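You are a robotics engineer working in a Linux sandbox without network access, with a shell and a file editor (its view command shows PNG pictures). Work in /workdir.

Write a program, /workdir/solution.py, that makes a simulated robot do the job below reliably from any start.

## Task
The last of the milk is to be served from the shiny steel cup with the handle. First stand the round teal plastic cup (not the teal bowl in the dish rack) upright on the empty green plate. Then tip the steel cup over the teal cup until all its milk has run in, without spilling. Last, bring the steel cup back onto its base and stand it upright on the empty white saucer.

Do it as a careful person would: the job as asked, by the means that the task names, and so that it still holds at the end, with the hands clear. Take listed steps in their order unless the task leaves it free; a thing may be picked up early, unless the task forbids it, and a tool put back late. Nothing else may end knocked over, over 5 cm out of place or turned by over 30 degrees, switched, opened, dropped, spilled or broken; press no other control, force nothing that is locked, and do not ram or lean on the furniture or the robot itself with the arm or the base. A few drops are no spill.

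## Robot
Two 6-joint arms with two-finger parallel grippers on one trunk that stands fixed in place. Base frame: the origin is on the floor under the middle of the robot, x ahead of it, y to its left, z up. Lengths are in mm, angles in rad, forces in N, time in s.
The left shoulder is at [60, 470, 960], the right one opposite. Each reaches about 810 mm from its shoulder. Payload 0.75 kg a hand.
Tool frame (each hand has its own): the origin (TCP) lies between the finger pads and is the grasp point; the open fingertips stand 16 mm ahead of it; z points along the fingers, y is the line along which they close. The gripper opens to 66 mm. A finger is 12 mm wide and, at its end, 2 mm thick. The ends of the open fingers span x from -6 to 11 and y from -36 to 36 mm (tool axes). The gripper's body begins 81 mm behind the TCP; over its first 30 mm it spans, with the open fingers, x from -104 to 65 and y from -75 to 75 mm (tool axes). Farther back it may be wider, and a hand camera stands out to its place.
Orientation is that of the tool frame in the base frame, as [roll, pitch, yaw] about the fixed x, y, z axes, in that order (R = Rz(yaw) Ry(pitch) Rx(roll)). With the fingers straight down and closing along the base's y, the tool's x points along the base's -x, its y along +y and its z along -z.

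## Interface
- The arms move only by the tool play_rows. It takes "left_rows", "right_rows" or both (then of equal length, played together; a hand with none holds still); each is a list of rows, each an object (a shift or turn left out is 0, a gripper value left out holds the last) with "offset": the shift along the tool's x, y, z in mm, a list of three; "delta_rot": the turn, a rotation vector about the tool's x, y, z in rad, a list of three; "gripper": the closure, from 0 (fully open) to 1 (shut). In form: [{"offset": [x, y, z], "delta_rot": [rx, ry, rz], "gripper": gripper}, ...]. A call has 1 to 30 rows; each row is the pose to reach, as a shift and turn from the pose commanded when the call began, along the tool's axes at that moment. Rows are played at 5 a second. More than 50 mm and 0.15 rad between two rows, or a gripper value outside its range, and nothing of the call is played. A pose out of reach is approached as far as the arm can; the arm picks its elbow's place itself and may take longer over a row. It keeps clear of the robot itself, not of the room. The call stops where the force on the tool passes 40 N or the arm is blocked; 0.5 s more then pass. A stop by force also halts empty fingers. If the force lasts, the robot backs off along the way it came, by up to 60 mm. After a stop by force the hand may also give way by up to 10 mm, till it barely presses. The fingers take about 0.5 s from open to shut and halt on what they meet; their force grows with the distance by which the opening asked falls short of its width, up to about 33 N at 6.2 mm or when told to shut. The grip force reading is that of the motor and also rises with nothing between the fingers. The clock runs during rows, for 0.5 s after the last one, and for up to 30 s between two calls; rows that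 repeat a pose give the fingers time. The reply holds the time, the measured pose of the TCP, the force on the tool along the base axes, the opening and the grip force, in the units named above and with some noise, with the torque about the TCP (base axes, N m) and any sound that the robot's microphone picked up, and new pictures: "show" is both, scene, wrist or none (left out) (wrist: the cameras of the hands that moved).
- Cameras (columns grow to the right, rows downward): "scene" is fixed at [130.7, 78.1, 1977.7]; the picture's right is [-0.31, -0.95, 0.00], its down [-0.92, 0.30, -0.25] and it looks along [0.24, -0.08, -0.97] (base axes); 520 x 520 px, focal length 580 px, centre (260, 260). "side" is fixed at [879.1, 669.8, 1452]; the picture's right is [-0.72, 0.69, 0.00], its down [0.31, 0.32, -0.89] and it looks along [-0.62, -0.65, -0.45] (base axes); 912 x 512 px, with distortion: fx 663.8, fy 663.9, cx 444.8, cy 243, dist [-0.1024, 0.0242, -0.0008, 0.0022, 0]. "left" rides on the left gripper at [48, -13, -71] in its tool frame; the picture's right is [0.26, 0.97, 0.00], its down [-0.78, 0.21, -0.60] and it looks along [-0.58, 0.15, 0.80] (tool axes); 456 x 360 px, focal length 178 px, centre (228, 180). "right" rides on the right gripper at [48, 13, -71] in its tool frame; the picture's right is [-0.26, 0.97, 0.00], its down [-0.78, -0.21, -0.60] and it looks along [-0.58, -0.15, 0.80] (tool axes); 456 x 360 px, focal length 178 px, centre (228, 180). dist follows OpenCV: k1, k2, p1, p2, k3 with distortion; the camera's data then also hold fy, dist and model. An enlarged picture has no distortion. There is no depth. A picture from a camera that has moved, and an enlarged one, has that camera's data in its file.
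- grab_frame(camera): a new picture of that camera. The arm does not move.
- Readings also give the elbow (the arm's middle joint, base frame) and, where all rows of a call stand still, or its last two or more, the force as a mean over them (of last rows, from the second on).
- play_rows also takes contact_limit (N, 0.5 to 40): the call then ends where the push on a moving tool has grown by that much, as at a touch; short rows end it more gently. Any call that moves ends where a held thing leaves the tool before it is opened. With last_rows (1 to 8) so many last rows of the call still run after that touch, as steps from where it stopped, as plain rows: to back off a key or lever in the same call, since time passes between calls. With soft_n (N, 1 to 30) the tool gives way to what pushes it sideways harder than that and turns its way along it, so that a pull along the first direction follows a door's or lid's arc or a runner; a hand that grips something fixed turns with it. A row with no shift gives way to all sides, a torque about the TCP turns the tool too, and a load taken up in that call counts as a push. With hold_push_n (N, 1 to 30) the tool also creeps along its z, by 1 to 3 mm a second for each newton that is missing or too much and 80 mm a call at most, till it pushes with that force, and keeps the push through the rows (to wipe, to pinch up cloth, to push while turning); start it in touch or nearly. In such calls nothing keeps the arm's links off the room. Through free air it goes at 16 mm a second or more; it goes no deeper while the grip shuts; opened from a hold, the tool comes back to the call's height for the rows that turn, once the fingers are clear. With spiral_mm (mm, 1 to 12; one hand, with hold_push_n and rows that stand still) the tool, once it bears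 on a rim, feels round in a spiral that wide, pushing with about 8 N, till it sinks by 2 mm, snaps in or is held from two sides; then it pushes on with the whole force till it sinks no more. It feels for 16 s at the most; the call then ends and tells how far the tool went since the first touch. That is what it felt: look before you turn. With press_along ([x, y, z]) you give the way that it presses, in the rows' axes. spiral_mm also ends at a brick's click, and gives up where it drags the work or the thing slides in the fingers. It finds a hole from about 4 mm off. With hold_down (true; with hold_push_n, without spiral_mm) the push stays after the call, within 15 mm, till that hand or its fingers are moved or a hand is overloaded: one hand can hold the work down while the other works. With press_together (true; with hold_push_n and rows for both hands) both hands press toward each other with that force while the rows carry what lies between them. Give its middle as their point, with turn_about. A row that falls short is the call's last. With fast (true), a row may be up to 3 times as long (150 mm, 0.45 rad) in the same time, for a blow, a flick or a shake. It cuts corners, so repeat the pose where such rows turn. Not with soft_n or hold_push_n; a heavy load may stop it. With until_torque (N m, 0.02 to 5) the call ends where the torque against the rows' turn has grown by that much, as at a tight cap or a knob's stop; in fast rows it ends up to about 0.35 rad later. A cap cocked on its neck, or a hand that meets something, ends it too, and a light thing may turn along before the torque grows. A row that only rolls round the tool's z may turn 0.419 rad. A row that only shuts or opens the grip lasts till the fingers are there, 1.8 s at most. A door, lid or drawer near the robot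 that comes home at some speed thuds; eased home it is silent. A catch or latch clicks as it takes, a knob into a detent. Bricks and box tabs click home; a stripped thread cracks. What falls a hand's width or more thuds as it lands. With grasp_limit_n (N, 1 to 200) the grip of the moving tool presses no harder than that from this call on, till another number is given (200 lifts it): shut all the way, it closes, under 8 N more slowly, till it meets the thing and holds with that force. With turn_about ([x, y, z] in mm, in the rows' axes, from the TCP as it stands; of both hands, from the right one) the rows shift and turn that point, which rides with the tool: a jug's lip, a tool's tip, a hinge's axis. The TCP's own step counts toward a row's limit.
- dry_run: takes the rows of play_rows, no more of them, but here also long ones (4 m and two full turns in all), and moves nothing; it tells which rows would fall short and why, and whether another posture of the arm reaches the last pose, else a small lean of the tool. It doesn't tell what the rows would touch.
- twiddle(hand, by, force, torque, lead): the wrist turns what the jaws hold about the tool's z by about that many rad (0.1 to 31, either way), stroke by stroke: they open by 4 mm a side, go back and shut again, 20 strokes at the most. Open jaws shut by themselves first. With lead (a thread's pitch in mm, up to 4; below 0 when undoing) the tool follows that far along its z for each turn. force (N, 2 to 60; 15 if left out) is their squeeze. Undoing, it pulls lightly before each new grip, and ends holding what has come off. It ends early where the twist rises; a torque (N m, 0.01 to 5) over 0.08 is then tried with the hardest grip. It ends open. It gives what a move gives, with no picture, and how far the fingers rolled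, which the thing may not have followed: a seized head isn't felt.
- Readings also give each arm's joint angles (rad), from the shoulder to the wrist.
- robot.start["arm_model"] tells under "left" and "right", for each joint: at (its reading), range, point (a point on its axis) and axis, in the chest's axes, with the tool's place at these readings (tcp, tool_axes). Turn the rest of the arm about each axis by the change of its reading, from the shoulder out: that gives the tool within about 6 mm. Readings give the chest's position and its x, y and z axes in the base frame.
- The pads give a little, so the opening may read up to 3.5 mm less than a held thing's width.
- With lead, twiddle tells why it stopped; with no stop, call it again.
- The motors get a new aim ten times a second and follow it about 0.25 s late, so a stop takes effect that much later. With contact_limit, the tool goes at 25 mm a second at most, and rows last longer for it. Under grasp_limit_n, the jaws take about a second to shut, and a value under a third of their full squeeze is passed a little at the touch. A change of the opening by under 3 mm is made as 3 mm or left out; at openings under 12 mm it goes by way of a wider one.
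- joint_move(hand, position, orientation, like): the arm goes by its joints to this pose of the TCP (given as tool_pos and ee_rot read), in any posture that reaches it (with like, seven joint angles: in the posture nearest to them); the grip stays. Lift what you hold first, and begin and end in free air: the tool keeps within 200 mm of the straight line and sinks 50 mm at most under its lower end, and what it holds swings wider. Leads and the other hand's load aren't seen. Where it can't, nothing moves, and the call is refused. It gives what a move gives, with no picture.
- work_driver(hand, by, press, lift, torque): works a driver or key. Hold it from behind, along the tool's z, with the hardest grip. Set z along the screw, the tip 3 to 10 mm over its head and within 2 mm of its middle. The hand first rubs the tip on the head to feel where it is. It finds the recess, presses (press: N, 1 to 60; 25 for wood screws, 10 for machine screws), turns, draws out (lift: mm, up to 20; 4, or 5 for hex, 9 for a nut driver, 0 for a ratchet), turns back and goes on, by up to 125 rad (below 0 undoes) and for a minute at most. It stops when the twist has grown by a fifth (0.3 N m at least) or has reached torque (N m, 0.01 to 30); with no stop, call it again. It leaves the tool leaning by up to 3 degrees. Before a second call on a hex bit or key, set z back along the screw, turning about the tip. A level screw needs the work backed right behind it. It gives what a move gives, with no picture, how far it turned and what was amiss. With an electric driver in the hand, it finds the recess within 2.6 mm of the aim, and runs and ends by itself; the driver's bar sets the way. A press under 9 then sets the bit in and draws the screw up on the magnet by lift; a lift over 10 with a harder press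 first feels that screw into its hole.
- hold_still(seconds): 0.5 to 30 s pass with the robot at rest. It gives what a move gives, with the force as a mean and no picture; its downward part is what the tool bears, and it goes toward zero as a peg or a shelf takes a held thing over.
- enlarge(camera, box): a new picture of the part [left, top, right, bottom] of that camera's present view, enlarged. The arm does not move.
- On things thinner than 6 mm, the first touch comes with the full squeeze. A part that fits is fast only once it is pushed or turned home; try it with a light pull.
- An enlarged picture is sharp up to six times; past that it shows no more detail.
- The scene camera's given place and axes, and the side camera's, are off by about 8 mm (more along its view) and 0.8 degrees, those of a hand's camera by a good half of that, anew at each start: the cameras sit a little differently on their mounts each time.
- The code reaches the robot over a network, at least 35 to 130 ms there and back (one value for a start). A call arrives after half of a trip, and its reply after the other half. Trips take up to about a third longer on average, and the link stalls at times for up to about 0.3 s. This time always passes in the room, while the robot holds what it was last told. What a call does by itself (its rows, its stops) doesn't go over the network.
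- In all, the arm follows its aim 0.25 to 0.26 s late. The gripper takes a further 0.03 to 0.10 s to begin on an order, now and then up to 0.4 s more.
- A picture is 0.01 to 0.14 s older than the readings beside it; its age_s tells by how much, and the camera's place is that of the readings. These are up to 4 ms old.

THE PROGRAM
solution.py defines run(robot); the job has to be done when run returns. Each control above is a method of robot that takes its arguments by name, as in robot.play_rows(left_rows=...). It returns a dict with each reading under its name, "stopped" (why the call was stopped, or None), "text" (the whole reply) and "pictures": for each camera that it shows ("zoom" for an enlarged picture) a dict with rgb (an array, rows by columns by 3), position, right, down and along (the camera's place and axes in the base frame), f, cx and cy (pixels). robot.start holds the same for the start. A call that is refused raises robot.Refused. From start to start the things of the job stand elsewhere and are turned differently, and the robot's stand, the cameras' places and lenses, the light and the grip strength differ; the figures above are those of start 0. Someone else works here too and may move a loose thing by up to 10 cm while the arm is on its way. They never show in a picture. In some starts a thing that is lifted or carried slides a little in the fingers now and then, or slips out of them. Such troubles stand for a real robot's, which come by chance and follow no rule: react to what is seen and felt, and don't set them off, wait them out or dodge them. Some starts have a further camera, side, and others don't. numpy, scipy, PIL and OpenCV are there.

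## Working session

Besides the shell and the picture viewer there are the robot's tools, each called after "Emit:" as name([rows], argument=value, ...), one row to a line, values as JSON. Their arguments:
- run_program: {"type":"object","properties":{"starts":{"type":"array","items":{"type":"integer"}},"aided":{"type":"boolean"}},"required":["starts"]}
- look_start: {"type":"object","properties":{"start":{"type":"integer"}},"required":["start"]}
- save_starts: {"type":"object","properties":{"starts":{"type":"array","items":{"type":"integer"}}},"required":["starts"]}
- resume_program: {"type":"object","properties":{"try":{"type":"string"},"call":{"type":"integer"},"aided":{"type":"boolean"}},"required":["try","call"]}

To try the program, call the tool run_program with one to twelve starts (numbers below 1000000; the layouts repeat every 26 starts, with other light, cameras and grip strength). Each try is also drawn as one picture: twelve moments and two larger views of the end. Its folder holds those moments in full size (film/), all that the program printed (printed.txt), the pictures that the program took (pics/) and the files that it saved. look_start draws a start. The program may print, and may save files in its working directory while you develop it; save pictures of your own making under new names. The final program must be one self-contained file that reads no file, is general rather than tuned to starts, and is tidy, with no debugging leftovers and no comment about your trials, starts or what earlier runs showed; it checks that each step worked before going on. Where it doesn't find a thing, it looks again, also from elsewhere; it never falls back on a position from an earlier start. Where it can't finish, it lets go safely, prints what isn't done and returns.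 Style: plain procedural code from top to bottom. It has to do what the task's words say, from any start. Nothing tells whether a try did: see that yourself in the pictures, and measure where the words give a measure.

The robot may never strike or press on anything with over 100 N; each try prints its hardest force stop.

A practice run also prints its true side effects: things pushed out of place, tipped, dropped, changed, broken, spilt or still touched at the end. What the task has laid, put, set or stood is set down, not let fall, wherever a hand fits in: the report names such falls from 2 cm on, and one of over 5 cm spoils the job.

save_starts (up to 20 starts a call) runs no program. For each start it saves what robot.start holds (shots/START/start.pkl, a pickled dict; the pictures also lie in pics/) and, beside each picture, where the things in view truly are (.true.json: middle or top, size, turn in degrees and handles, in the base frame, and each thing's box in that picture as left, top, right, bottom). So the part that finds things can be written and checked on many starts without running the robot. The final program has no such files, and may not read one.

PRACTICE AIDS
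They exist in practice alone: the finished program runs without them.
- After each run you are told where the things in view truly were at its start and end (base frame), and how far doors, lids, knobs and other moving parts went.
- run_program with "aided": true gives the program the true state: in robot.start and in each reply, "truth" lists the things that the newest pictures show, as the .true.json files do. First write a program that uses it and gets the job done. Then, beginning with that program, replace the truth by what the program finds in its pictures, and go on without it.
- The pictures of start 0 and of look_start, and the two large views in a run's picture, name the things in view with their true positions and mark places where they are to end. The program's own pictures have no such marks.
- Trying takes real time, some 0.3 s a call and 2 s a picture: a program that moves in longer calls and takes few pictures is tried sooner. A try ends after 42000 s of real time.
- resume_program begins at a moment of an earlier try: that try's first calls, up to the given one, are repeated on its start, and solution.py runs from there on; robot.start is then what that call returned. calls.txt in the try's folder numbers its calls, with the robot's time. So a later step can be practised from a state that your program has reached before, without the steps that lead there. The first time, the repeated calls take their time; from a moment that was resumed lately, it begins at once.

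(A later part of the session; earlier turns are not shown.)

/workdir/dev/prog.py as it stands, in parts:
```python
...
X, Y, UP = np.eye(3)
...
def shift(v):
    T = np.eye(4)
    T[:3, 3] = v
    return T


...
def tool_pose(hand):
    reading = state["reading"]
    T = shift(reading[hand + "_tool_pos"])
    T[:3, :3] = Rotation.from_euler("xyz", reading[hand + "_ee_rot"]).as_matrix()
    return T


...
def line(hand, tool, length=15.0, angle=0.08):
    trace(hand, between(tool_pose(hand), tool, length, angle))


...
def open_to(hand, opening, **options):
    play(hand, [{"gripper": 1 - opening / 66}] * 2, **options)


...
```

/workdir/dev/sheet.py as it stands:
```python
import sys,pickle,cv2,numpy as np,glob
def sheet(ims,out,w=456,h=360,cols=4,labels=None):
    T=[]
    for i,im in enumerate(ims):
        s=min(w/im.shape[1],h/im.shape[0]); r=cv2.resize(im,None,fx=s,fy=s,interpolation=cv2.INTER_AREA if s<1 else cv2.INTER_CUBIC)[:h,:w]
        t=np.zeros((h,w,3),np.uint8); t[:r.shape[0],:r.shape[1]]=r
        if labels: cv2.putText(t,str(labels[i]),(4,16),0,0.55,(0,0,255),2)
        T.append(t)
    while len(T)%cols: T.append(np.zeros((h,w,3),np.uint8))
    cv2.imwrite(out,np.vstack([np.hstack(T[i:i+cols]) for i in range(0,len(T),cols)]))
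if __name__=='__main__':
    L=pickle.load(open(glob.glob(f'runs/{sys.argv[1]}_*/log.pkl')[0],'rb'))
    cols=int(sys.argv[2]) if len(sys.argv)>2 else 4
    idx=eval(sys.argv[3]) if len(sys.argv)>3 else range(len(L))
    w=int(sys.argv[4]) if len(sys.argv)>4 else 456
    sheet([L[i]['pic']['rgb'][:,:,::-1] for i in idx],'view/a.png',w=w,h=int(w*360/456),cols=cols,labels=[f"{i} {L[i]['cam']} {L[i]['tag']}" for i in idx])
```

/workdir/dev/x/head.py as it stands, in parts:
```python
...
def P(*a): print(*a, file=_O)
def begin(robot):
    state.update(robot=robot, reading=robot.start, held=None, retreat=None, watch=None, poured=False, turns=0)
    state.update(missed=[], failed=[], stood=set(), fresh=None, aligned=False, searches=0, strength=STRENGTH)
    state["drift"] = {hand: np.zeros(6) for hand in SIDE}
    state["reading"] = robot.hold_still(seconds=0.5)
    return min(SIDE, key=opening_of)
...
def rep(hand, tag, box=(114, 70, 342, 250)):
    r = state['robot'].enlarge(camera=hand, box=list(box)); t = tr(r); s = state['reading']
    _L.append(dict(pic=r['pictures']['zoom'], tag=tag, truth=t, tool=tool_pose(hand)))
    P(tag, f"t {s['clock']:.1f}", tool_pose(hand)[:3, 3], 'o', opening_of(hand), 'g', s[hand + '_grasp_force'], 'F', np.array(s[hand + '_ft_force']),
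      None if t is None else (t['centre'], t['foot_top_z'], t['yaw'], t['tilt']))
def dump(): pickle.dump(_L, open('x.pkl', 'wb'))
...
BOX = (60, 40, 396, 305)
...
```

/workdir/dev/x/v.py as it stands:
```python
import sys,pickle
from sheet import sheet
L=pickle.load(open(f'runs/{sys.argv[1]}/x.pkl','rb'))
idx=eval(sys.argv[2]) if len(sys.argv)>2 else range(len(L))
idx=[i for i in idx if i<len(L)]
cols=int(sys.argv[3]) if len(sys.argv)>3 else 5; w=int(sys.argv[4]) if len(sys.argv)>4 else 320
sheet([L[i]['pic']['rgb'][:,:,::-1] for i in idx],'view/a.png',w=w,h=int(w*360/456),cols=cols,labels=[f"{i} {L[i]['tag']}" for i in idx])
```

```bash
cd /workdir && for s in 62 2 63; do echo == $s; grep -v '^\[.*\]   #' runs/047_start$s/out.txt | grep -v "guide $\|overlook $\|-> place\|post_watch\|tip to" | cut -c1-170 | sed -n '12,80p'; done
```

```text
== 62
[  52.8 c37]   -> left [ 384.   -40.5 1067.6] q=[-44.1  38.8  43.2 -45.8  79.2  68. ]
[  63.0 c52] put_down [ 352.4 -199.2  909.2] yaw -37 lean [0. 0.]
[  68.0 c58] let_go [ 354.5 -194.7  912.3] yaw -37 lean [ 1.3 -1.2]
[  74.0 c63] clear_hands 
[  83.2 c69] take right pot side=1 q=[ 52.5  29.   92.3 140.4  15.5 -62.2]
[ 108.2 c81]    shut 5.3
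[ 108.2 c83]   -> opening 5.3 level -4.2 grasp off [1.9 1.  0.7]
[ 108.2 c83] pour 
[ 108.2 c83] PRINT Trying again, because the right arm does not reach the teal cup
[ 108.2 c83] clear_hands 
[ 109.3 c84]    shut 5.3
[ 109.3 c84] put_down [475.5  19.1 895.8] yaw 151 lean [0. 0.]
[ 112.5 c89] let_go [476.7  21.2 895.4] yaw 151 lean [ 1.1 -0.7]
[ 123.5 c98] take right pot side=1 q=[ 50.1  29.   92.4 123.3  20.4 -48.4]
[ 145.5 c110]    shut 5.6
[ 145.5 c112]   -> opening 5.6 level -2.8 grasp off [0.7 1.6 0.7]
[ 145.5 c112] pour 
[ 145.5 c112] PRINT Trying again, because the right arm does not reach the teal cup
[ 145.5 c112] clear_hands 
[ 146.6 c113]    shut 5.6
[ 146.6 c113] put_down [477.   19.2 897.2] yaw 159 lean [0. 0.]
[ 149.7 c118] let_go [478.   21.2 896.5] yaw 159 lean [ 0.9 -0.3]
[ 159.9 c127] take right pot side=1 q=[ 47.5  28.2  93.8 113.6  26.3 -44.5]
[ 181.8 c140]    shut 5.6
[ 181.8 c142]   -> opening 5.6 level -1.7 grasp off [-0.1  1.1  1.2]
[ 181.8 c142] pour 
[ 181.8 c142] carry [ 338.1 -209.1  997.3] yaw -150 lean [0. 0.]
[ 191.2 c146]   -> [ 337.1 -210.9  999.1] yaw -150 lean [ 0.6 -0.5] opening 5.0
[ 195.5 c147]   -> left [ 311.4  -49.2 1105.5] q=[-58.3  15.   74.3 -23.9  46.9  32.2]
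[ 235.0 c174] PRINT Trying again, because the steel cup has slid in the fingers
[ 235.0 c174] clear_hands 
[ 236.0 c175]    shut 4.2
[ 240.4 c176] carry [467.8  25.6 960.3] yaw 169 lean [0. 0.]
[ 249.4 c180]   -> [467.5  25.4 959.7] yaw 168 lean [0.  0.4] opening 4.2
[ 249.4 c180] put_down [467.8  25.6 898.3] yaw 169 lean [0. 0.]
[ 266.6 c203] let_go [470.5  26.5 895.8] yaw 169 lean [ 0.6 -0.6]
[ 276.9 c212] take left pot side=-1 q=[-34.   27.   95.8 -89.   54.9  37.2]
[ 300.8 c226]    shut 4.5
[ 304.1 c229]    shut 5.6
[ 304.1 c231]   -> opening 5.6 level 0.8 grasp off [ 0.4  0.4 -5.3]
[ 304.1 c231] stand_on saucer
[ 304.1 c231] carry [314.8 216.7 952.8] yaw 149 lean [0. 0.]
[ 312.0 c235]   -> [313.8 216.1 955.4] yaw 149 lean [-0.5 -0.7] opening 6.2
[ 316.5 c236]   -> right [ 285.    75.1 1093.1] q=[ 63.3  24.1  57.8  14.3  63.2 -24.1]
[ 323.6 c245] put_down [326.6 210.3 915.1] yaw 149 lean [0. 0.]
[ 328.6 c251] let_go [328.8 209.7 915.4] yaw 149 lean [-1.2 -0.4]
[ 334.0 c256] clear_hands 
[ 343.9 c263] PRINT Done: the milk is in the teal cup on the green plate, and the steel cup stands on the saucer.
[ 343.9 c263] end; pictures 83
== 2
[  56.2 c40]   -> left [ 447.3    8.5 1066.4] q=[-36.5  37.8  45.2 -45.8  78.3  69.6]
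[  63.3 c49] put_down [ 437.7 -158.5  906.2] yaw 13 lean [0. 0.]
[  67.9 c54] let_go [ 440.6 -155.6  910. ] yaw 13 lean [ 0.8 -0.9]
[  74.2 c59] clear_hands 
[  83.6 c65] take left pot side=0 q=[-34.8  36.6  58.  -19.5  51.2   8.4]
[ 102.8 c75]    shut 4.5
[ 102.8 c77]   -> opening 4.5 level 0.8 grasp off [-2.7 -1.6 -3.1]
[ 102.8 c77] slide [474.8  87.1 900. ] yaw -73 lean [0. 0.]
[ 110.0 c80]   -> [473.4  89.4 905.3] yaw -73 lean [0.6 0.9] opening 2.6
[ 110.0 c80] put_down [473.4  89.4 905.3] yaw -73 lean [0. 0.]
[ 114.4 c86] let_go [473.5  83.9 901.4] yaw -73 lean [-1.2 -0.2]
[ 119.9 c90] clear_hands 
[ 124.2 c95] take right pot side=-1 q=[ 67.2  46.6  59.8 -76.7  63.3  24.5]
[ 148.3 c107]    shut 5.1
[ 148.3 c109]   -> opening 5.1 level -9.9 grasp off [-1.9 -1.6  1.6]
[ 148.3 c109] slide [466.2  63.2 900. ] yaw -114 lean [0. 0.]
[ 150.3 c111]   -> [467.2  62.8 890.4] yaw -115 lean [0.8 0.1] opening 4.8
[ 150.3 c111] pour 
[ 150.3 c111] carry [ 433.7 -169.1  989.1] yaw -102 lean [0. 0.]
[ 160.9 c116]   -> [ 433.8 -170.9  991.4] yaw -102 lean [ 0.3 -0. ] opening 4.8
[ 165.0 c117]   -> left [ 407.4   10.2 1105.5] q=[-42.   21.   65.4 -38.2  61.8  55.2]
[ 209.8 c147] stand_on saucer
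[ 213.8 c148] carry [335.1 162.7 942.1] yaw -77 lean [0. 0.]
[ 221.9 c151] PRINT Trying again, because the steel cup has slid in the fingers
[ 221.9 c151] clear_hands 
[ 222.9 c152]    shut 3.5
[ 222.9 c152] carry [467.2  62.8 952.1] yaw -91 lean [0. 0.]
[ 231.5 c157]   -> [466.9  63.1 953. ] yaw -91 lean [0.5 0.1] opening 3.2
[ 231.5 c157] put_down [467.2  62.8 890.1] yaw -91 lean [0. 0.]
[ 249.2 c178] let_go [468.2  65.1 891.8] yaw -91 lean [ 0.4 -0.6]
[ 261.5 c187] take right pot side=-1 q=[ 63.5  38.3  75.4 -86.2  45.9  24.9]
[ 284.7 c201]    shut 5.1
[ 284.7 c203]   -> opening 5.1 level -8.6 grasp off [ 0.5 -2.4  1.6]
[ 284.7 c203] stand_on saucer
[ 284.7 c203] carry [335.1 162.7 943.4] yaw -57 lean [0. 0.]
[ 293.5 c208]   -> [335.4 162.8 945. ] yaw -57 lean [ 0.  -0.1] opening 4.5
[ 299.6 c209]   -> left [ 350.8  297.  1099.6] q=[ -9.7  -4.7  96.  -37.6  94.6  97.7]
[ 303.5 c214] put_down [342.8 157.8 901.3] yaw -57 lean [0. 0.]
[ 310.2 c221] let_go [346.4 158.2 902. ] yaw -58 lean [ 0.8 -0.6]
[ 317.6 c226] clear_hands 
[ 330.8 c234] PRINT Done: the milk is in the teal cup on the green plate, and the steel cup stands on the saucer.
[ 330.8 c234] end; pictures 69
== 63
[  54.4 c38]   -> left [ 439.9  120.4 1092.5] q=[-25.6  33.5  47.9 -50.4 100.9  86.9]
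[  57.9 c43] put_down [345.5 -72.6 903.4] yaw 92 lean [0. 0.]
[  64.5 c50] let_go [343.9 -66.9 905.4] yaw 93 lean [ 1.2 -0.9]
[  69.8 c55] clear_hands 
[  79.8 c61] take left pot side=0 q=[-36.3  51.9  35.8   0.7  39.8  17.7]
[  96.8 c69]    !! stopped in row 4 (left hand): the force on the tool passed its limit at 40 N (the readings are from after the stop); the commanded pose is now the meas
[  96.8 c69] PRINT Trying again, because the left arm was stopped: stopped in row 4 (left hand): the force on the tool passed its limit at 40 N (the readings are from aft
[  96.8 c69] clear_hands 
[ 106.0 c76] take left pot side=0 q=[-36.3  52.   35.7   0.6  39.8  17.8]
[ 124.5 c86]    shut 7.0
[ 124.5 c88]   -> opening 7.0 level 3.5 grasp off [-1.5  2.2 -0.7]
[ 124.5 c88] slide [586.3  47.9 900. ] yaw -158 lean [0. 0.]
[ 129.1 c90]   -> [586.5  49.8 908.1] yaw -159 lean [ 0.9 -0.2] opening 5.2
[ 129.1 c90] put_down [586.5  49.8 908.1] yaw -159 lean [0. 0.]
[ 132.5 c95] let_go [587.6  50.3 908.2] yaw -159 lean [-0.5 -0.3]
[ 137.6 c99] clear_hands 
[ 142.9 c104] take left pot side=0 q=[-40.   41.5  55.2  16.   32.3  -1.7]
[ 161.3 c114]    shut 6.6
[ 161.3 c116]   -> opening 6.6 level 1.6 grasp off [-1.3  2.9 -0.3]
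[ 161.3 c116] slide [591.3  32.5 900. ] yaw -155 lean [0. 0.]
[ 164.8 c118]   -> [588.   33.9 906.3] yaw -155 lean [0.5 0.6] opening 3.8
[ 164.8 c118] put_down [588.   33.9 906.3] yaw -155 lean [0. 0.]
[ 168.3 c123] let_go [592.2  33.4 906.2] yaw -155 lean [-0.8 -0.9]
[ 173.3 c127] clear_hands 
[ 178.3 c132] take left pot side=0 q=[-39.9  45.3  48.3  11.4  34.7   4.2]
[ 201.9 c147]    shut 4.2
[ 201.9 c149]   -> opening 4.2 level 1.6 grasp off [-3.   2.9 -2.7]
[ 201.9 c149] slide [556.9  38.7 900. ] yaw -157 lean [0. 0.]
[ 205.7 c151]   -> [557.   41.4 905. ] yaw -157 lean [0.3 1. ] opening 2.4
[ 205.7 c151] put_down [557.   41.4 905. ] yaw -157 lean [0. 0.]
[ 209.1 c156] let_go [559.1  40.7 904. ] yaw -157 lean [-0.5 -0.7]
[ 214.4 c160] clear_hands 
[ 219.2 c165] take left pot side=0 q=[-42.1  40.5  54.1  15.4  41.5  -1. ]
[ 240.3 c178]    shut 5.9
[ 240.3 c180]   -> opening 5.9 level 1.6 grasp off [1.1 1.3 0.9]
[ 240.3 c180] slide [563.1  30.8 900. ] yaw -157 lean [0. 0.]
[ 244.2 c182]   -> [561.2  29.4 909.5] yaw -157 lean [0.3 0. ] opening 2.8
[ 244.2 c182] put_down [561.2  29.4 909.5] yaw -157 lean [0. 0.]
[ 247.6 c187] let_go [565.5  29.8 908.8] yaw -156 lean [-1.1 -0.8]
[ 252.8 c191] clear_hands 
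[ 257.8 c196] take left pot side=-1 q=[ -43.2   38.    76.  -113.2   11.8   32.5]
[ 283.1 c209]    shut 5.6
[ 283.1 c211]   -> opening 5.6 level -0.2 grasp off [ 0.6 -0.8  0.6]
[ 283.1 c211] slide [571.4  10.8 900. ] yaw -160 lean [0. 0.]
[ 286.4 c213]   -> [572.2  12.1 901.7] yaw -159 lean [-0.1 -0.1] opening 5.6
[ 286.4 c213] put_down [572.2  12.1 901.7] yaw -159 lean [0. 0.]
[ 289.7 c218] let_go [573.7  10.3 902. ] yaw -159 lean [-0.7 -0.5]
[ 295.1 c222] clear_hands 
[ 299.7 c227] take left pot side=-1 q=[-32.6  39.2  73.7 -85.3  46.2  26.4]
[ 322.4 c241]    shut 5.6
[ 322.4 c243]   -> opening 5.6 level 3.9 grasp off [-0.2 -0.1  1.2]
[ 322.4 c243] pour 
[ 322.4 c243] carry [ 330.9  -72.1 1002.9] yaw 164 lean [0. 0.]
[ 331.9 c247]   -> [ 331.7  -71.4 1003.6] yaw 164 lean [-0.3 -1. ] opening 5.6
[ 336.9 c248]   -> right [ 359.1 -244.2 1110.9] q=[ 13.4  -5.5  99.7  49.2  83.5 -89.3]
[ 379.3 c277] stand_on saucer
[ 384.3 c278] carry [349.6 191.2 955.9] yaw 149 lean [0. 0.]
[ 390.8 c282]   -> [349.8 191.  956.4] yaw 149 lean [-0.3 -0.1] opening 5.2
[ 395.6 c283]   -> right [ 346.5   54.8 1100.4] q=[ 53.4  32.8  41.9  25.   77.  -42. ]
[ 399.4 c288] put_down [353.5 188.6 912.3] yaw 149 lean [0. 0.]
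[ 405.5 c295] let_go [355.5 186.4 911.1] yaw 149 lean [-0.9 -0.2]
[ 412.2 c300] clear_hands 
[ 421.9 c307] PRINT Done: the milk is in the teal cup on the green plate, and the steel cup stands on the saucer.
[ 421.9 c307] end; pictures 97
```

```bash
cd /workdir && cat > dev/x/x14.py <<'E'
def run(robot):
    h = begin(robot)
    try:
        rep(h, 'start', BOX)
        open_to(h, 12); rep(h, 'open12', BOX)
        t0 = tool_pose(h)
        for d in (5, 10, 15, 20, 30, 40, 50, 60, 70):
            line(h, t0 @ shift(-d * UP), 4); rep(h, f'back{d}', BOX)
        open_to(h, 26); rep(h, 'open26', BOX)
    except Trouble as e:
        P(e)
    dump()
E
cat dev/prog.py dev/x/head.py dev/x/x14.py > solution.py
```

```text
(no output)
```

Emit:
resume_program(try="047_start66", call=143, aided=true)

```text
start 66: the program ran to its end; ended at 212 s after 24 calls; force stops 0; side effects: milk pot is still touched; picture: runs/048_start66/film.png
truly, at the start (base frame, mm): plastic cup middle [536.0, -124.0, 925.0], turned 157.0 degrees; bread plate middle [351.0, -10.0, 911.0], turned -84.0 degrees; milk pot middle [546.0, 83.0, 942.0], turned -113.0 degrees; saucer middle [341.0, 324.0, 911.0], turned 177.0 degrees; wiping cloth middle [564.0, 450.0, 901.0], its own corners [[516.0, 551.0, 901.0], [514.0, 353.0, 901.0], [519.0, 350.0, 903.0], [517.0, 549.0, 904.0]], 53% lying open; milk jug middle [657.0, 440.0, 960.0], turned 0.0 degrees; strawberry middle [625.0, 614.0, 917.0], turned -91.0 degrees; fruit dish middle [640.0, 610.0, 921.0], turned -90.0 degrees
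truly, at the end (base frame, mm): plastic cup middle [350.0, -10.0, 934.0], turned -172.0 degrees; bread plate middle [351.0, -10.0, 911.0], turned -84.0 degrees; milk pot middle [496.0, 114.0, 944.0], turned -65.0 degrees; saucer middle [341.0, 324.0, 911.0], turned 177.0 degrees; wiping cloth middle [564.0, 450.0, 901.0], its own corners [[516.0, 551.0, 901.0], [514.0, 353.0, 901.0], [519.0, 350.0, 903.0], [517.0, 549.0, 904.0]], 53% lying open; milk jug middle [657.0, 440.0, 960.0], turned 0.0 degrees
```

```bash
cd /workdir && cat runs/048_start66/out.txt | cut -c1-200; python3 dev/x/v.py 048_start66 "range(12)" 4 380
```

```text
start t 197.2 [550.  125.3 974.8] o 2.9 g 33.1 F [-0.1  0.7  6.8] ([524.0, 94.0, 943.0], [898.0, 988.0], -94.0, 2)
open12 t 199.3 [550. 125. 975.] o 11.9 g 0.1 F [0.2 0.4 0.2] ([526.0, 93.0, 942.0], [900.0, 985.0], -95.0, 0)
back5 t 200.4 [546.6 128.1 971.2] o 13.0 g 2.8 F [ 13.4 -10.9  -0.9] ([526.0, 95.0, 943.0], [899.0, 987.0], -94.0, 1)
back10 t 201.7 [540.2 128.6 971.9] o 12.6 g 1.1 F [13.9 -9.  -4.2] ([523.0, 97.0, 942.0], [900.0, 985.0], -86.0, 0)
back15 t 202.8 [535.2 127.2 973. ] o 12.2 g 0.6 F [ 12.8 -10.2  -5. ] ([521.0, 96.0, 942.0], [900.0, 985.0], -83.0, 0)
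back20 t 204.1 [530.5 128.  977.6] o 11.9 g 0.0 F [ 13.  -11.9  -6.9] ([520.0, 96.0, 942.0], [900.0, 985.0], -82.0, 0)
back30 t 205.5 [521.9 133.2 980.6] o 11.9 g 0.1 F [ 13.3 -12.3  -5.9] ([520.0, 96.0, 942.0], [900.0, 985.0], -82.0, 0)
back40 t 206.8 [512.  134.5 981.7] o 12.2 g 0.7 F [ 12.3 -11.2  -9. ] ([517.0, 98.0, 942.0], [900.0, 985.0], -78.0, 0)
back50 t 208.1 [501.8 138.  984.4] o 12.2 g 0.7 F [ 13.3 -13.7  -8.3] ([509.0, 103.0, 944.0], [900.0, 989.0], -73.0, 2)
back60 t 209.4 [493.6 139.9 988.8] o 12.2 g 1.6 F [ 12.1 -12.3  -8.7] ([503.0, 108.0, 947.0], [899.0, 995.0], -69.0, 5)
back70 t 210.8 [484.4 142.2 991.3] o 12.2 g 0.8 F [ 12.5 -12.7  -7.6] ([497.0, 112.0, 948.0], [898.0, 998.0], -66.0, 6)
open26 t 212.1 [484.2 142.8 991.8] o 26.6 g 1.0 F [ 7.8 -9.2 -9.9] ([496.0, 114.0, 944.0], [900.0, 988.0], -65.0, 1)Traceback (most recent call last):
  File "/workdir/dev/x/v.py", line 2, in <module>
    from sheet import sheet
ModuleNotFoundError: No module named 'sheet'
```

View /workdir/view/a.png

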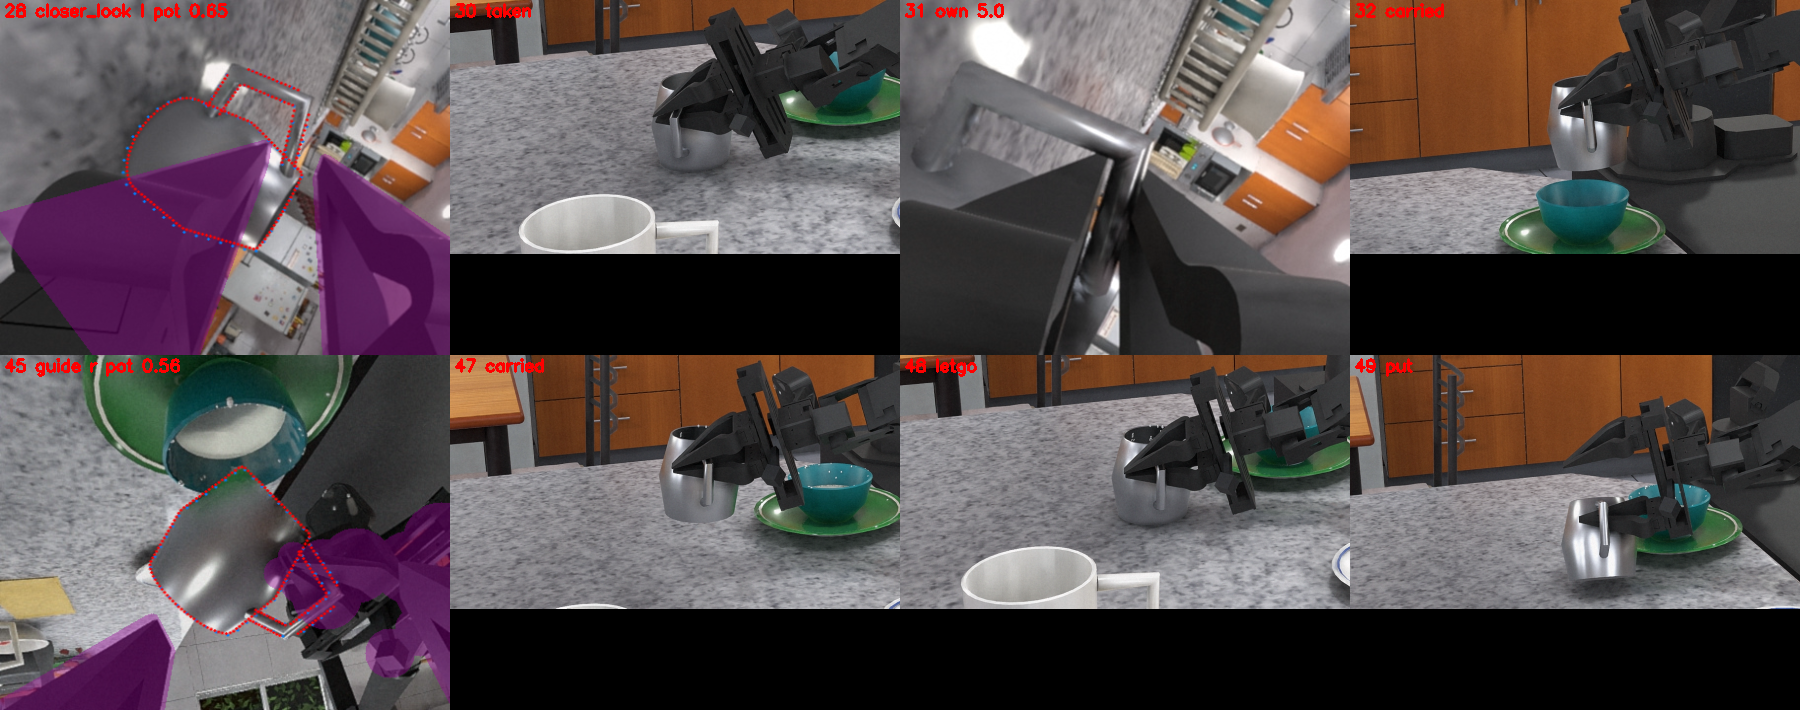

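```bash
cd /workdir && export OMP_NUM_THREADS=1 PYTHONPATH=$PYTHONPATH:dev && python3 dev/x/v.py 048_start66 "[0,1,3,5,7,8,10,11]" 4 400
```

```text
(no output)
```

View /workdir/view/a.png

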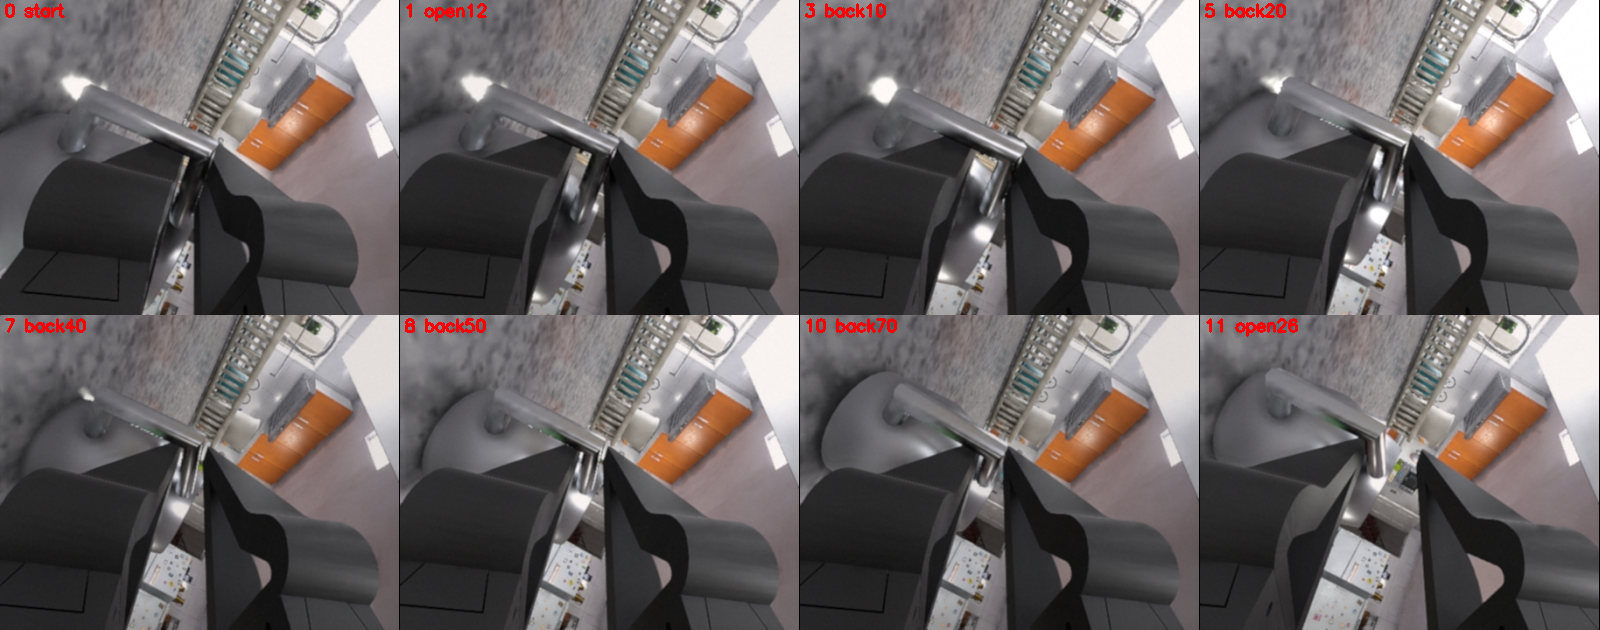

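```bash
cd /workdir && export OMP_NUM_THREADS=1 PYTHONPATH=$PYTHONPATH:dev && cat dev/sim.py | head -150; grep '#' runs/047_start63/out.txt | grep -v guide | cut -c1-170 | sed -n '14,75p'
```

```text
# kinematic stand-in: perfect arm, perfect sight
from off import *
import prog,builtins,traceback
np.set_printoptions(precision=1,suppress=True,linewidth=200)
class Sim:
    class Refused(Exception): pass
    def __init__(s,i,move=None):
        s.start,th=setup(i); s.true=dict(world); s.read=dict(s.start); s.held=None; s.t=0; s.near={}; s.maxtilt=0; s.ev=[]; s.minq=np.full(6,9.)
        s.jug=[np.array(t['centre']) for t in th if t['name']=='milk jug']
        if not s.jug:
            c=[t for t in th if t['name']=='wiping cloth']; s.jug=[np.array([657,c[0]['centre'][1]-10,960])] if c else []
        s.cy=s.jug[0][1]+10 if s.jug else None
        if move: 
            for k,d in move.items(): s.true[k]=shift(d)@s.true[k]
    def cloth(s,T):
        if T[2,3]>905 or not s.cy: return 999
        return np.hypot(max(abs(T[0,3]-564)-50,0),max(abs(T[1,3]-s.cy)-100,0))-37
    def pose(s,h):
        T=shift(s.read[h+'_tool_pos']); T[:3,:3]=Rotation.from_euler('xyz',s.read[h+'_ee_rot']).as_matrix(); return T
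    def hold_still(s,seconds): s.t+=seconds; return dict(s.read)
    def play_rows(s,**k):
        h='left' if 'left_rows' in k else 'right'; T0=s.pose(h); s.t+=0.2*len(k[h+'_rows'])+0.6
        for r in k[h+'_rows']:
            T=T0@shift(r.get('offset',[0,0,0]))@turn(r.get('delta_rot',[0,0,0]))
            if s.held and s.held[0]==h:
                kind=s.held[1]; P_=T@inv(s.held[2]); floor=900+9*any(apart(P_,s.true[d])<60 for d in ('plate','saucer'))
                if P_[2,3]<floor: T=raised(T,floor-P_[2,3]); P_=T@inv(s.held[2])
                s.true[kind]=P_; s.maxtilt=max(s.maxtilt,tilt_of(P_))
            s.read[h+'_tool_pos']=T[:3,3].copy(); s.read[h+'_ee_rot']=Rotation.from_matrix(T[:3,:3]).as_euler('xyz')
            q=inverse(h,T); s.minq=np.minimum(s.minq,slack(q))
            if s.held and s.held[0]==h:
                pq=getattr(s,'pq',q); d=q-pq
                if d[1]*d[2]<-1e-7: s.opp=min(getattr(s,'opp',999),np.degrees(q[2]))
                s.bur=max(getattr(s,'bur',0),burden(h,T,s.true['pot'])*(s.held[1]=='pot' and s.true['pot'][2,3]>912)); s.cl=min(getattr(s,'cl',999),s.cloth(s.true[s.held[1]]))
                s.top=max(getattr(s,'top',0),(s.true[s.held[1]][2,3]-900)*(s.maxtilt<1))
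            s.pq=q
            pts,rad=balls(h,T,s.read[h+'_opening'])
            for j in s.jug:
                for dx,R in ((23,43),(-45,8),(-64,8)):
                    out=np.linalg.norm(pts[:,:2]-(j[:2]+[dx,0]),axis=1)-R; over=pts[:,2]-1020
                    s.near['jug']=min(s.near.get('jug',999),np.min(np.hypot(np.maximum(out,0),np.maximum(over,0))-rad))
            o,orad=balls(OTHER[h],s.pose(OTHER[h]),66)
            s.near['arm']=min(s.near.get('arm',999),np.min(np.linalg.norm(pts[:,None]-o,axis=2)-rad[:,None]-orad))
            s.near['top']=min(s.near.get('top',999),np.min(pts[:,2]-rad)-900)
            if 'gripper' in r:
                op=66*(1-r['gripper'])
                if op<1 and not s.held:
                    kind=min(('cup','pot'),key=lambda k:apart(s.true[k],T)); g=inv(s.true[kind])@T; s.held=(h,kind,g); s.t0=s.true[kind].copy()
                    op=5.5 if prog.state['retreat'] and kind=='pot' and g[0,3]>45 and abs(g[2,2])<0.4 else 3.5; s.ev.append(f"{h[0]}:{kind}{'H' if op>5 else ''}")
                elif op<1: op=s.read[h+'_opening']
                elif s.held and s.held[0]==h:
                    k=s.held[1]; s.ev[-1]+=f"({apart(s.true[k],s.t0):.0f},{np.degrees(rotation(inv(s.t0)@s.true[k])[2]):.0f})" if k=='pot' and apart(s.true[k],s.true['saucer'])>20 else ''; s.held=None
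                s.read[h+'_opening']=op
        return dict(s.read,stopped=None)
S=[None]
prog.order_for=lambda hand,q: forward(hand,q)
prog.calibrate=lambda h: None
prog.sight=lambda cam,kind,*a,**k: S[0].true[kind].copy()
prog.search=lambda cam,kind,*a: S[0].true[kind].copy()
prog.still_there=lambda *a: True
if hasattr(prog,'milk_in_cup'): prog.milk_in_cup=lambda *a: True
_sl=prog.slide
def _slide(g):
    if state['held']['side']: S[0].ev.append(f'pull{apart(g,held_pose()):.0f}')
    _sl(g)
prog.slide=_slide
def go(i,move=None):
    S[0]=s=Sim(i,move); prog.print=lambda *a: s.ev.append('['+' '.join(map(str,a)).replace('Trying again, because ','')[:50]+']') if not str(a[0]).startswith('Done') else s.ev.append('DONE')
    t=time.time()
    try: prog.run(s)
    except Exception as e: s.ev.append('CRASH '+traceback.format_exc()[-300:])
    ev=[e for k,e in enumerate(s.ev) if not k or e!=s.ev[k-1] or e[0]!='[']
    return s,f"{i:2d} {s.t:.0f}s cpu {time.time()-t:.0f} tilt {s.maxtilt:.0f} opp {getattr(s,'opp',0):.0f} bur {getattr(s,'bur',0):.0f} cloth {getattr(s,'cl',999):.0f} near {[int(v) for v in s.near.values()]} slack {np.round(s.minq,2).min():.2f}@{np.argmin(s.minq)} "+' '.join(ev)
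if __name__=='__main__':
    for i in eval(sys.argv[1]): print(go(i)[1],flush=True)
[  64.5 c50]   #17 peek letgo true [345. -70.] foot 898.0 yaw 66 tilt 15 | held [343.9 -66.9 905.4] yaw 93 lean [ 1.2 -0.9]
[  69.8 c54]   #18 peek put  | held 
[  69.8 c55]   #19 stand_on left cup 0.81 [345.9 -90.2 914.5] yaw 151 lean [-2.1  3.3] moved [-0.3 -9.8 -0.9] true [349. -76.] foot 909.0 yaw 68 tilt 0
[  79.8 c58]   #20 find scene plate 0.99 [350.8 -75.  898.8] yaw -0 lean [-0. -0.] moved [ 0.5  1.1 -1.2] true [347. -73.] foot 900.0 yaw 88 tilt 0
[  79.8 c59]   #21 find scene saucer 0.93 [349.8 192.5 901.9] yaw -0 lean [-0.4  0.3] moved [0.2 1.3 1.9] true [349. 195.] foot 900.0 yaw -6 tilt 0
[  79.8 c60]   #22 find scene cup 0.95 [354.3 -78.  909.9] yaw 30 lean [ 0.2 -1.4] moved [ 10.4 -11.1  -0.1] true [349. -76.] foot 909.0 yaw 68 tilt 0
[  79.8 c61]   #23 find scene pot 0.71 [632.5  33.4 889.1] yaw -122 lean [0.2 0.2] moved [  5.6   4.6 -10.9] true [625.1  28.9] foot 900.0 yaw -124 tilt 0
[  88.1 c63]   #24 closer_look left pot 0.73 [625.6  19.8 902.2] yaw -122 lean [-2.8  0.4] moved [-1.4 -9.1  2.2] true [625.1  28.9] foot 900.0 yaw -124 tilt 0
[  91.3 c65]   #25 closer_look left pot 0.75 [625.9  20.8 902.3] yaw -123 lean [-1.3 -1.3] moved [0.3 1.  0.1] true [625.1  28.9] foot 900.0 yaw -124 tilt 0
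[  94.8 c68]   #26 closer_look left pot 0.73 [624.8  20.8 902.5] yaw -122 lean [-1.8 -1. ] moved [-1.1  0.1  0.2] true [625.1  28.9] foot 900.0 yaw -124 tilt 0
[ 106.0 c73]   #27 find scene plate 0.99 [350.8 -75.  898.9] yaw -0 lean [-0. -0.] moved [ 0.4  1.1 -1.1] true [347. -73.] foot 900.0 yaw 88 tilt 0
[ 106.0 c74]   #28 find scene saucer 0.93 [349.8 192.5 901.9] yaw -0 lean [-0.4  0.3] moved [0.2 1.4 1.9] true [349. 195.] foot 900.0 yaw -6 tilt 0
[ 106.0 c75]   #29 find scene cup 0.96 [351.1 -82.1 928.3] yaw 83 lean [-0.4 -0.1] moved [-3.5 -5.  18.3] true [349. -76.] foot 909.0 yaw 68 tilt 0
[ 106.0 c76]   #30 find scene pot 0.70 [632.9  33.6 888.4] yaw -122 lean [0.2 0.2] moved [  5.8   4.8 -11.6] true [625.1  28.9] foot 900.0 yaw -124 tilt 0
[ 114.0 c78]   #31 closer_look left pot 0.68 [631.9  16.3 898.2] yaw -125 lean [-2.5  0.3] moved [  4.8 -12.6  -1.8] true [625.1  28.9] foot 900.0 yaw -124 tilt 0
[ 116.8 c80]   #32 closer_look left pot 0.79 [626.1  19.9 902.3] yaw -124 lean [-2.8 -1.3] moved [-5.8  3.6  4. ] true [625.1  28.9] foot 900.0 yaw -124 tilt 0
[ 120.3 c83]   #33 closer_look left pot 0.77 [625.5  21.8 903.6] yaw -123 lean [-1.8 -0.7] moved [-0.6  1.9  1.3] true [625.1  28.9] foot 900.0 yaw -124 tilt 0
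[ 124.5 c87]   #34 peek taken true [634.2  17.9] foot 900.0 yaw -110 tilt 1 | held [624.5  24.6 903.5] yaw -123 lean [0. 0.]
[ 129.1 c90]   #36 peek slid true [588.8  31.6] foot 898.0 yaw -140 tilt 5 | held [586.5  49.8 908.1] yaw -159 lean [ 0.9 -0.2]
[ 132.5 c95]   #37 peek letgo true [589.   33.3] foot 898.0 yaw -141 tilt 6 | held [587.6  50.3 908.2] yaw -159 lean [-0.5 -0.3]
[ 137.6 c99]   #38 peek put  | held 
[ 142.9 c101]   #39 find scene plate 0.99 [350.8 -75.  898.8] yaw -0 lean [-0. -0.] moved [ 0.5  1.1 -1.2] true [347. -73.] foot 900.0 yaw 88 tilt 0
[ 142.9 c102]   #40 find scene saucer 0.93 [349.8 192.5 901.9] yaw -0 lean [-0.4  0.3] moved [0.2 1.3 1.9] true [349. 195.] foot 900.0 yaw -6 tilt 0
[ 142.9 c103]   #41 find scene cup 0.97 [350.9 -82.9 932.7] yaw 80 lean [-0.4 -0. ] moved [-2.  -5.  22.7] true [349. -76.] foot 909.0 yaw 68 tilt 0
[ 142.9 c104]   #42 find scene pot 0.72 [596.3  37.2 888.7] yaw -131 lean [0.2 0.3] moved [  8.8 -13.1 -11.3] true [589.   33.4] foot 900.0 yaw -132 tilt 0
[ 150.3 c106]   #43 closer_look left pot 0.72 [590.2  23.7 902.5] yaw -129 lean [-2.9  0.6] moved [-1.1 -8.7  2.5] true [589.   33.4] foot 900.0 yaw -132 tilt 0
[ 153.3 c108]   #44 closer_look left pot 0.80 [587.8  22.6 902.2] yaw -130 lean [-3.4  0. ] moved [-2.3 -1.1 -0.3] true [589.   33.4] foot 900.0 yaw -132 tilt 0
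[ 157.0 c111]   #45 closer_look left pot 0.80 [588.6  23.7 902.7] yaw -131 lean [-3.7  0.4] moved [0.7 1.2 0.5] true [589.   33.4] foot 900.0 yaw -132 tilt 0
[ 161.3 c115]   #46 peek taken true [597.3  25.7] foot 900.0 yaw -125 tilt 0 | held [589.2  29.5 901.6] yaw -131 lean [-0.  0.]
[ 164.8 c118]   #48 peek slid true [594.4  19.8] foot 898.0 yaw -143 tilt 6 | held [588.   33.9 906.3] yaw -155 lean [0.5 0.6]
[ 168.3 c123]   #49 peek letgo true [596.2  20.1] foot 897.0 yaw -142 tilt 7 | held [592.2  33.4 906.2] yaw -155 lean [-0.8 -0.9]
[ 173.3 c127]   #50 peek put  | held 
[ 178.3 c129]   #51 find scene plate 0.99 [350.8 -75.  898.9] yaw -0 lean [-0.  0.] moved [ 0.4  1.1 -1.1] true [347. -73.] foot 900.0 yaw 88 tilt 0
[ 178.3 c130]   #52 find scene saucer 0.93 [349.8 192.5 901.9] yaw -0 lean [-0.4  0.3] moved [0.2 1.3 1.9] true [349. 195.] foot 900.0 yaw -6 tilt 0
[ 178.3 c131]   #53 find scene cup 0.96 [351.2 -82.1 928.4] yaw 80 lean [-0.4 -0.1] moved [-1.8 -4.1 18.4] true [349. -76.] foot 909.0 yaw 68 tilt 0
[ 178.3 c132]   #54 find scene pot 0.76 [602.6  24.  889.6] yaw -133 lean [0.3 0.3] moved [ 10.4  -9.4 -10.4] true [595.7  19.7] foot 900.0 yaw -135 tilt 0
[ 185.9 c134]   #55 closer_look left pot 0.68 [606.2   8.5 896.5] yaw -131 lean [-1.3 -1. ] moved [  8.5 -11.2  -3.5] true [595.7  19.7] foot 900.0 yaw -135 tilt 0
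[ 188.9 c136]   #56 closer_look left pot 0.74 [593.6  10.4 902.1] yaw -132 lean [-3.2  0.2] moved [-12.6   1.9   5.7] true [595.7  19.7] foot 900.0 yaw -135 tilt 0
[ 191.4 c138]   #57 closer_look left pot 0.76 [595.2   8.3 902.6] yaw -134 lean [-4.   0.7] moved [ 1.7 -2.1  0.4] true [595.7  19.7] foot 900.0 yaw -135 tilt 0
[ 195.0 c141]   #58 closer_look left pot 0.78 [597.6   8.4 902. ] yaw -134 lean [-3.4 -1.2] moved [ 2.4  0.1 -0.6] true [595.7  19.7] foot 900.0 yaw -135 tilt 0
[ 201.9 c148]   #59 peek taken true [605.9   8.2] foot 900.0 yaw -116 tilt 0 | held [595.7  14.  901.6] yaw -134 lean [-0. -0.]
[ 205.7 c151]   #61 peek slid true [563.9  29.5] foot 900.0 yaw -136 tilt 0 | held [557.   41.4 905. ] yaw -157 lean [0.3 1. ]
[ 209.1 c156]   #62 peek letgo true [563.2  29.3] foot 900.0 yaw -137 tilt 0 | held [559.1  40.7 904. ] yaw -157 lean [-0.5 -0.7]
[ 214.4 c160]   #63 peek put  | held 
[ 219.2 c162]   #64 find scene plate 0.99 [350.8 -75.  898.8] yaw -0 lean [-0. -0.] moved [ 0.5  1.1 -1.2] true [347. -73.] foot 900.0 yaw 88 tilt 0
[ 219.2 c163]   #65 find scene saucer 0.93 [349.8 192.5 901.9] yaw -0 lean [-0.4  0.3] moved [0.2 1.3 1.9] true [349. 195.] foot 900.0 yaw -6 tilt 0
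[ 219.2 c164]   #66 find scene cup 0.96 [350.9 -83.  931.1] yaw 79 lean [-1.   0.1] moved [-2.1 -5.1 21.1] true [349. -76.] foot 909.0 yaw 68 tilt 0
[ 219.2 c165]   #67 find scene pot 0.76 [567.3  35.  890.2] yaw -133 lean [0.3 0.2] moved [ 8.2 -5.6 -9.8] true [561.3  31.2] foot 900.0 yaw -133 tilt 0
[ 226.8 c167]   #68 closer_look left pot 0.68 [561.2  21.4 901.6] yaw -130 lean [-3.   0.1] moved [-1.9 -9.4  1.6] true [561.3  31.2] foot 900.0 yaw -133 tilt 0
[ 229.6 c169]   #69 closer_look left pot 0.72 [562.8  19.9 899.1] yaw -130 lean [-2.4 -1. ] moved [ 1.6 -1.5 -2.4] true [561.3  31.2] foot 900.0 yaw -133 tilt 0
[ 233.4 c172]   #70 closer_look left pot 0.73 [560.1  21.6 902. ] yaw -130 lean [-3.5 -0.2] moved [-2.7  1.7  2.9] true [561.3  31.2] foot 900.0 yaw -133 tilt 0
[ 235.8 c175]   #71 closer_look left pot 0.76 [559.6  22.2 902.6] yaw -130 lean [-3.3  0.2] moved [-0.5  0.6  0.5] true [561.3  31.2] foot 900.0 yaw -133 tilt 0
[ 240.3 c179]   #72 peek taken true [567.8  23.1] foot 900.0 yaw -123 tilt 1 | held [559.8  27.  901.6] yaw -130 lean [-0.  0.]
[ 244.2 c182]   #74 peek slid true [567.2  15.1] foot 896.0 yaw -142 tilt 11 | held [561.2  29.4 909.5] yaw -157 lean [0.3 0. ]
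[ 247.6 c187]   #75 peek letgo true [569.2  16.1] foot 895.0 yaw -142 tilt 12 | held [565.5  29.8 908.8] yaw -156 lean [-1.1 -0.8]
[ 252.8 c191]   #76 peek put  | held 
[ 257.8 c193]   #77 find scene plate 0.99 [350.8 -75.  898.9] yaw -0 lean [-0.  0.] moved [ 0.5  1.1 -1.1] true [347. -73.] foot 900.0 yaw 88 tilt 0
[ 257.8 c194]   #78 find scene saucer 0.93 [349.8 192.5 901.9] yaw -0 lean [-0.4  0.3] moved [0.2 1.4 1.9] true [349. 195.] foot 900.0 yaw -6 tilt 0
[ 257.8 c195]   #79 find scene cup 0.96 [351.2 -82.3 929.1] yaw 80 lean [-0.5 -0.1] moved [-1.7 -3.9 19.1] true [349. -76.] foot 909.0 yaw 68 tilt 0
[ 257.8 c196]   #80 find scene pot 0.76 [576.3  15.3 888. ] yaw -136 lean [0.2 0.3] moved [ 10.9 -14.5 -12. ] true [568.9  11.5] foot 900.0 yaw -136 tilt 0
[ 265.4 c198]   #81 closer_look left pot 0.77 [569.6   2.  902.4] yaw -132 lean [-2.   1.2] moved [-1.8 -8.8  2.4] true [568.9  11.5] foot 900.0 yaw -136 tilt 0
[ 271.3 c200]   #82 closer_look left pot 0.66 [569.3  15.6 895.7] yaw -132 lean [-1.3  2.5] moved [-0.3 13.6 -6.8] true [568.9  11.5] foot 900.0 yaw -136 tilt 0
```

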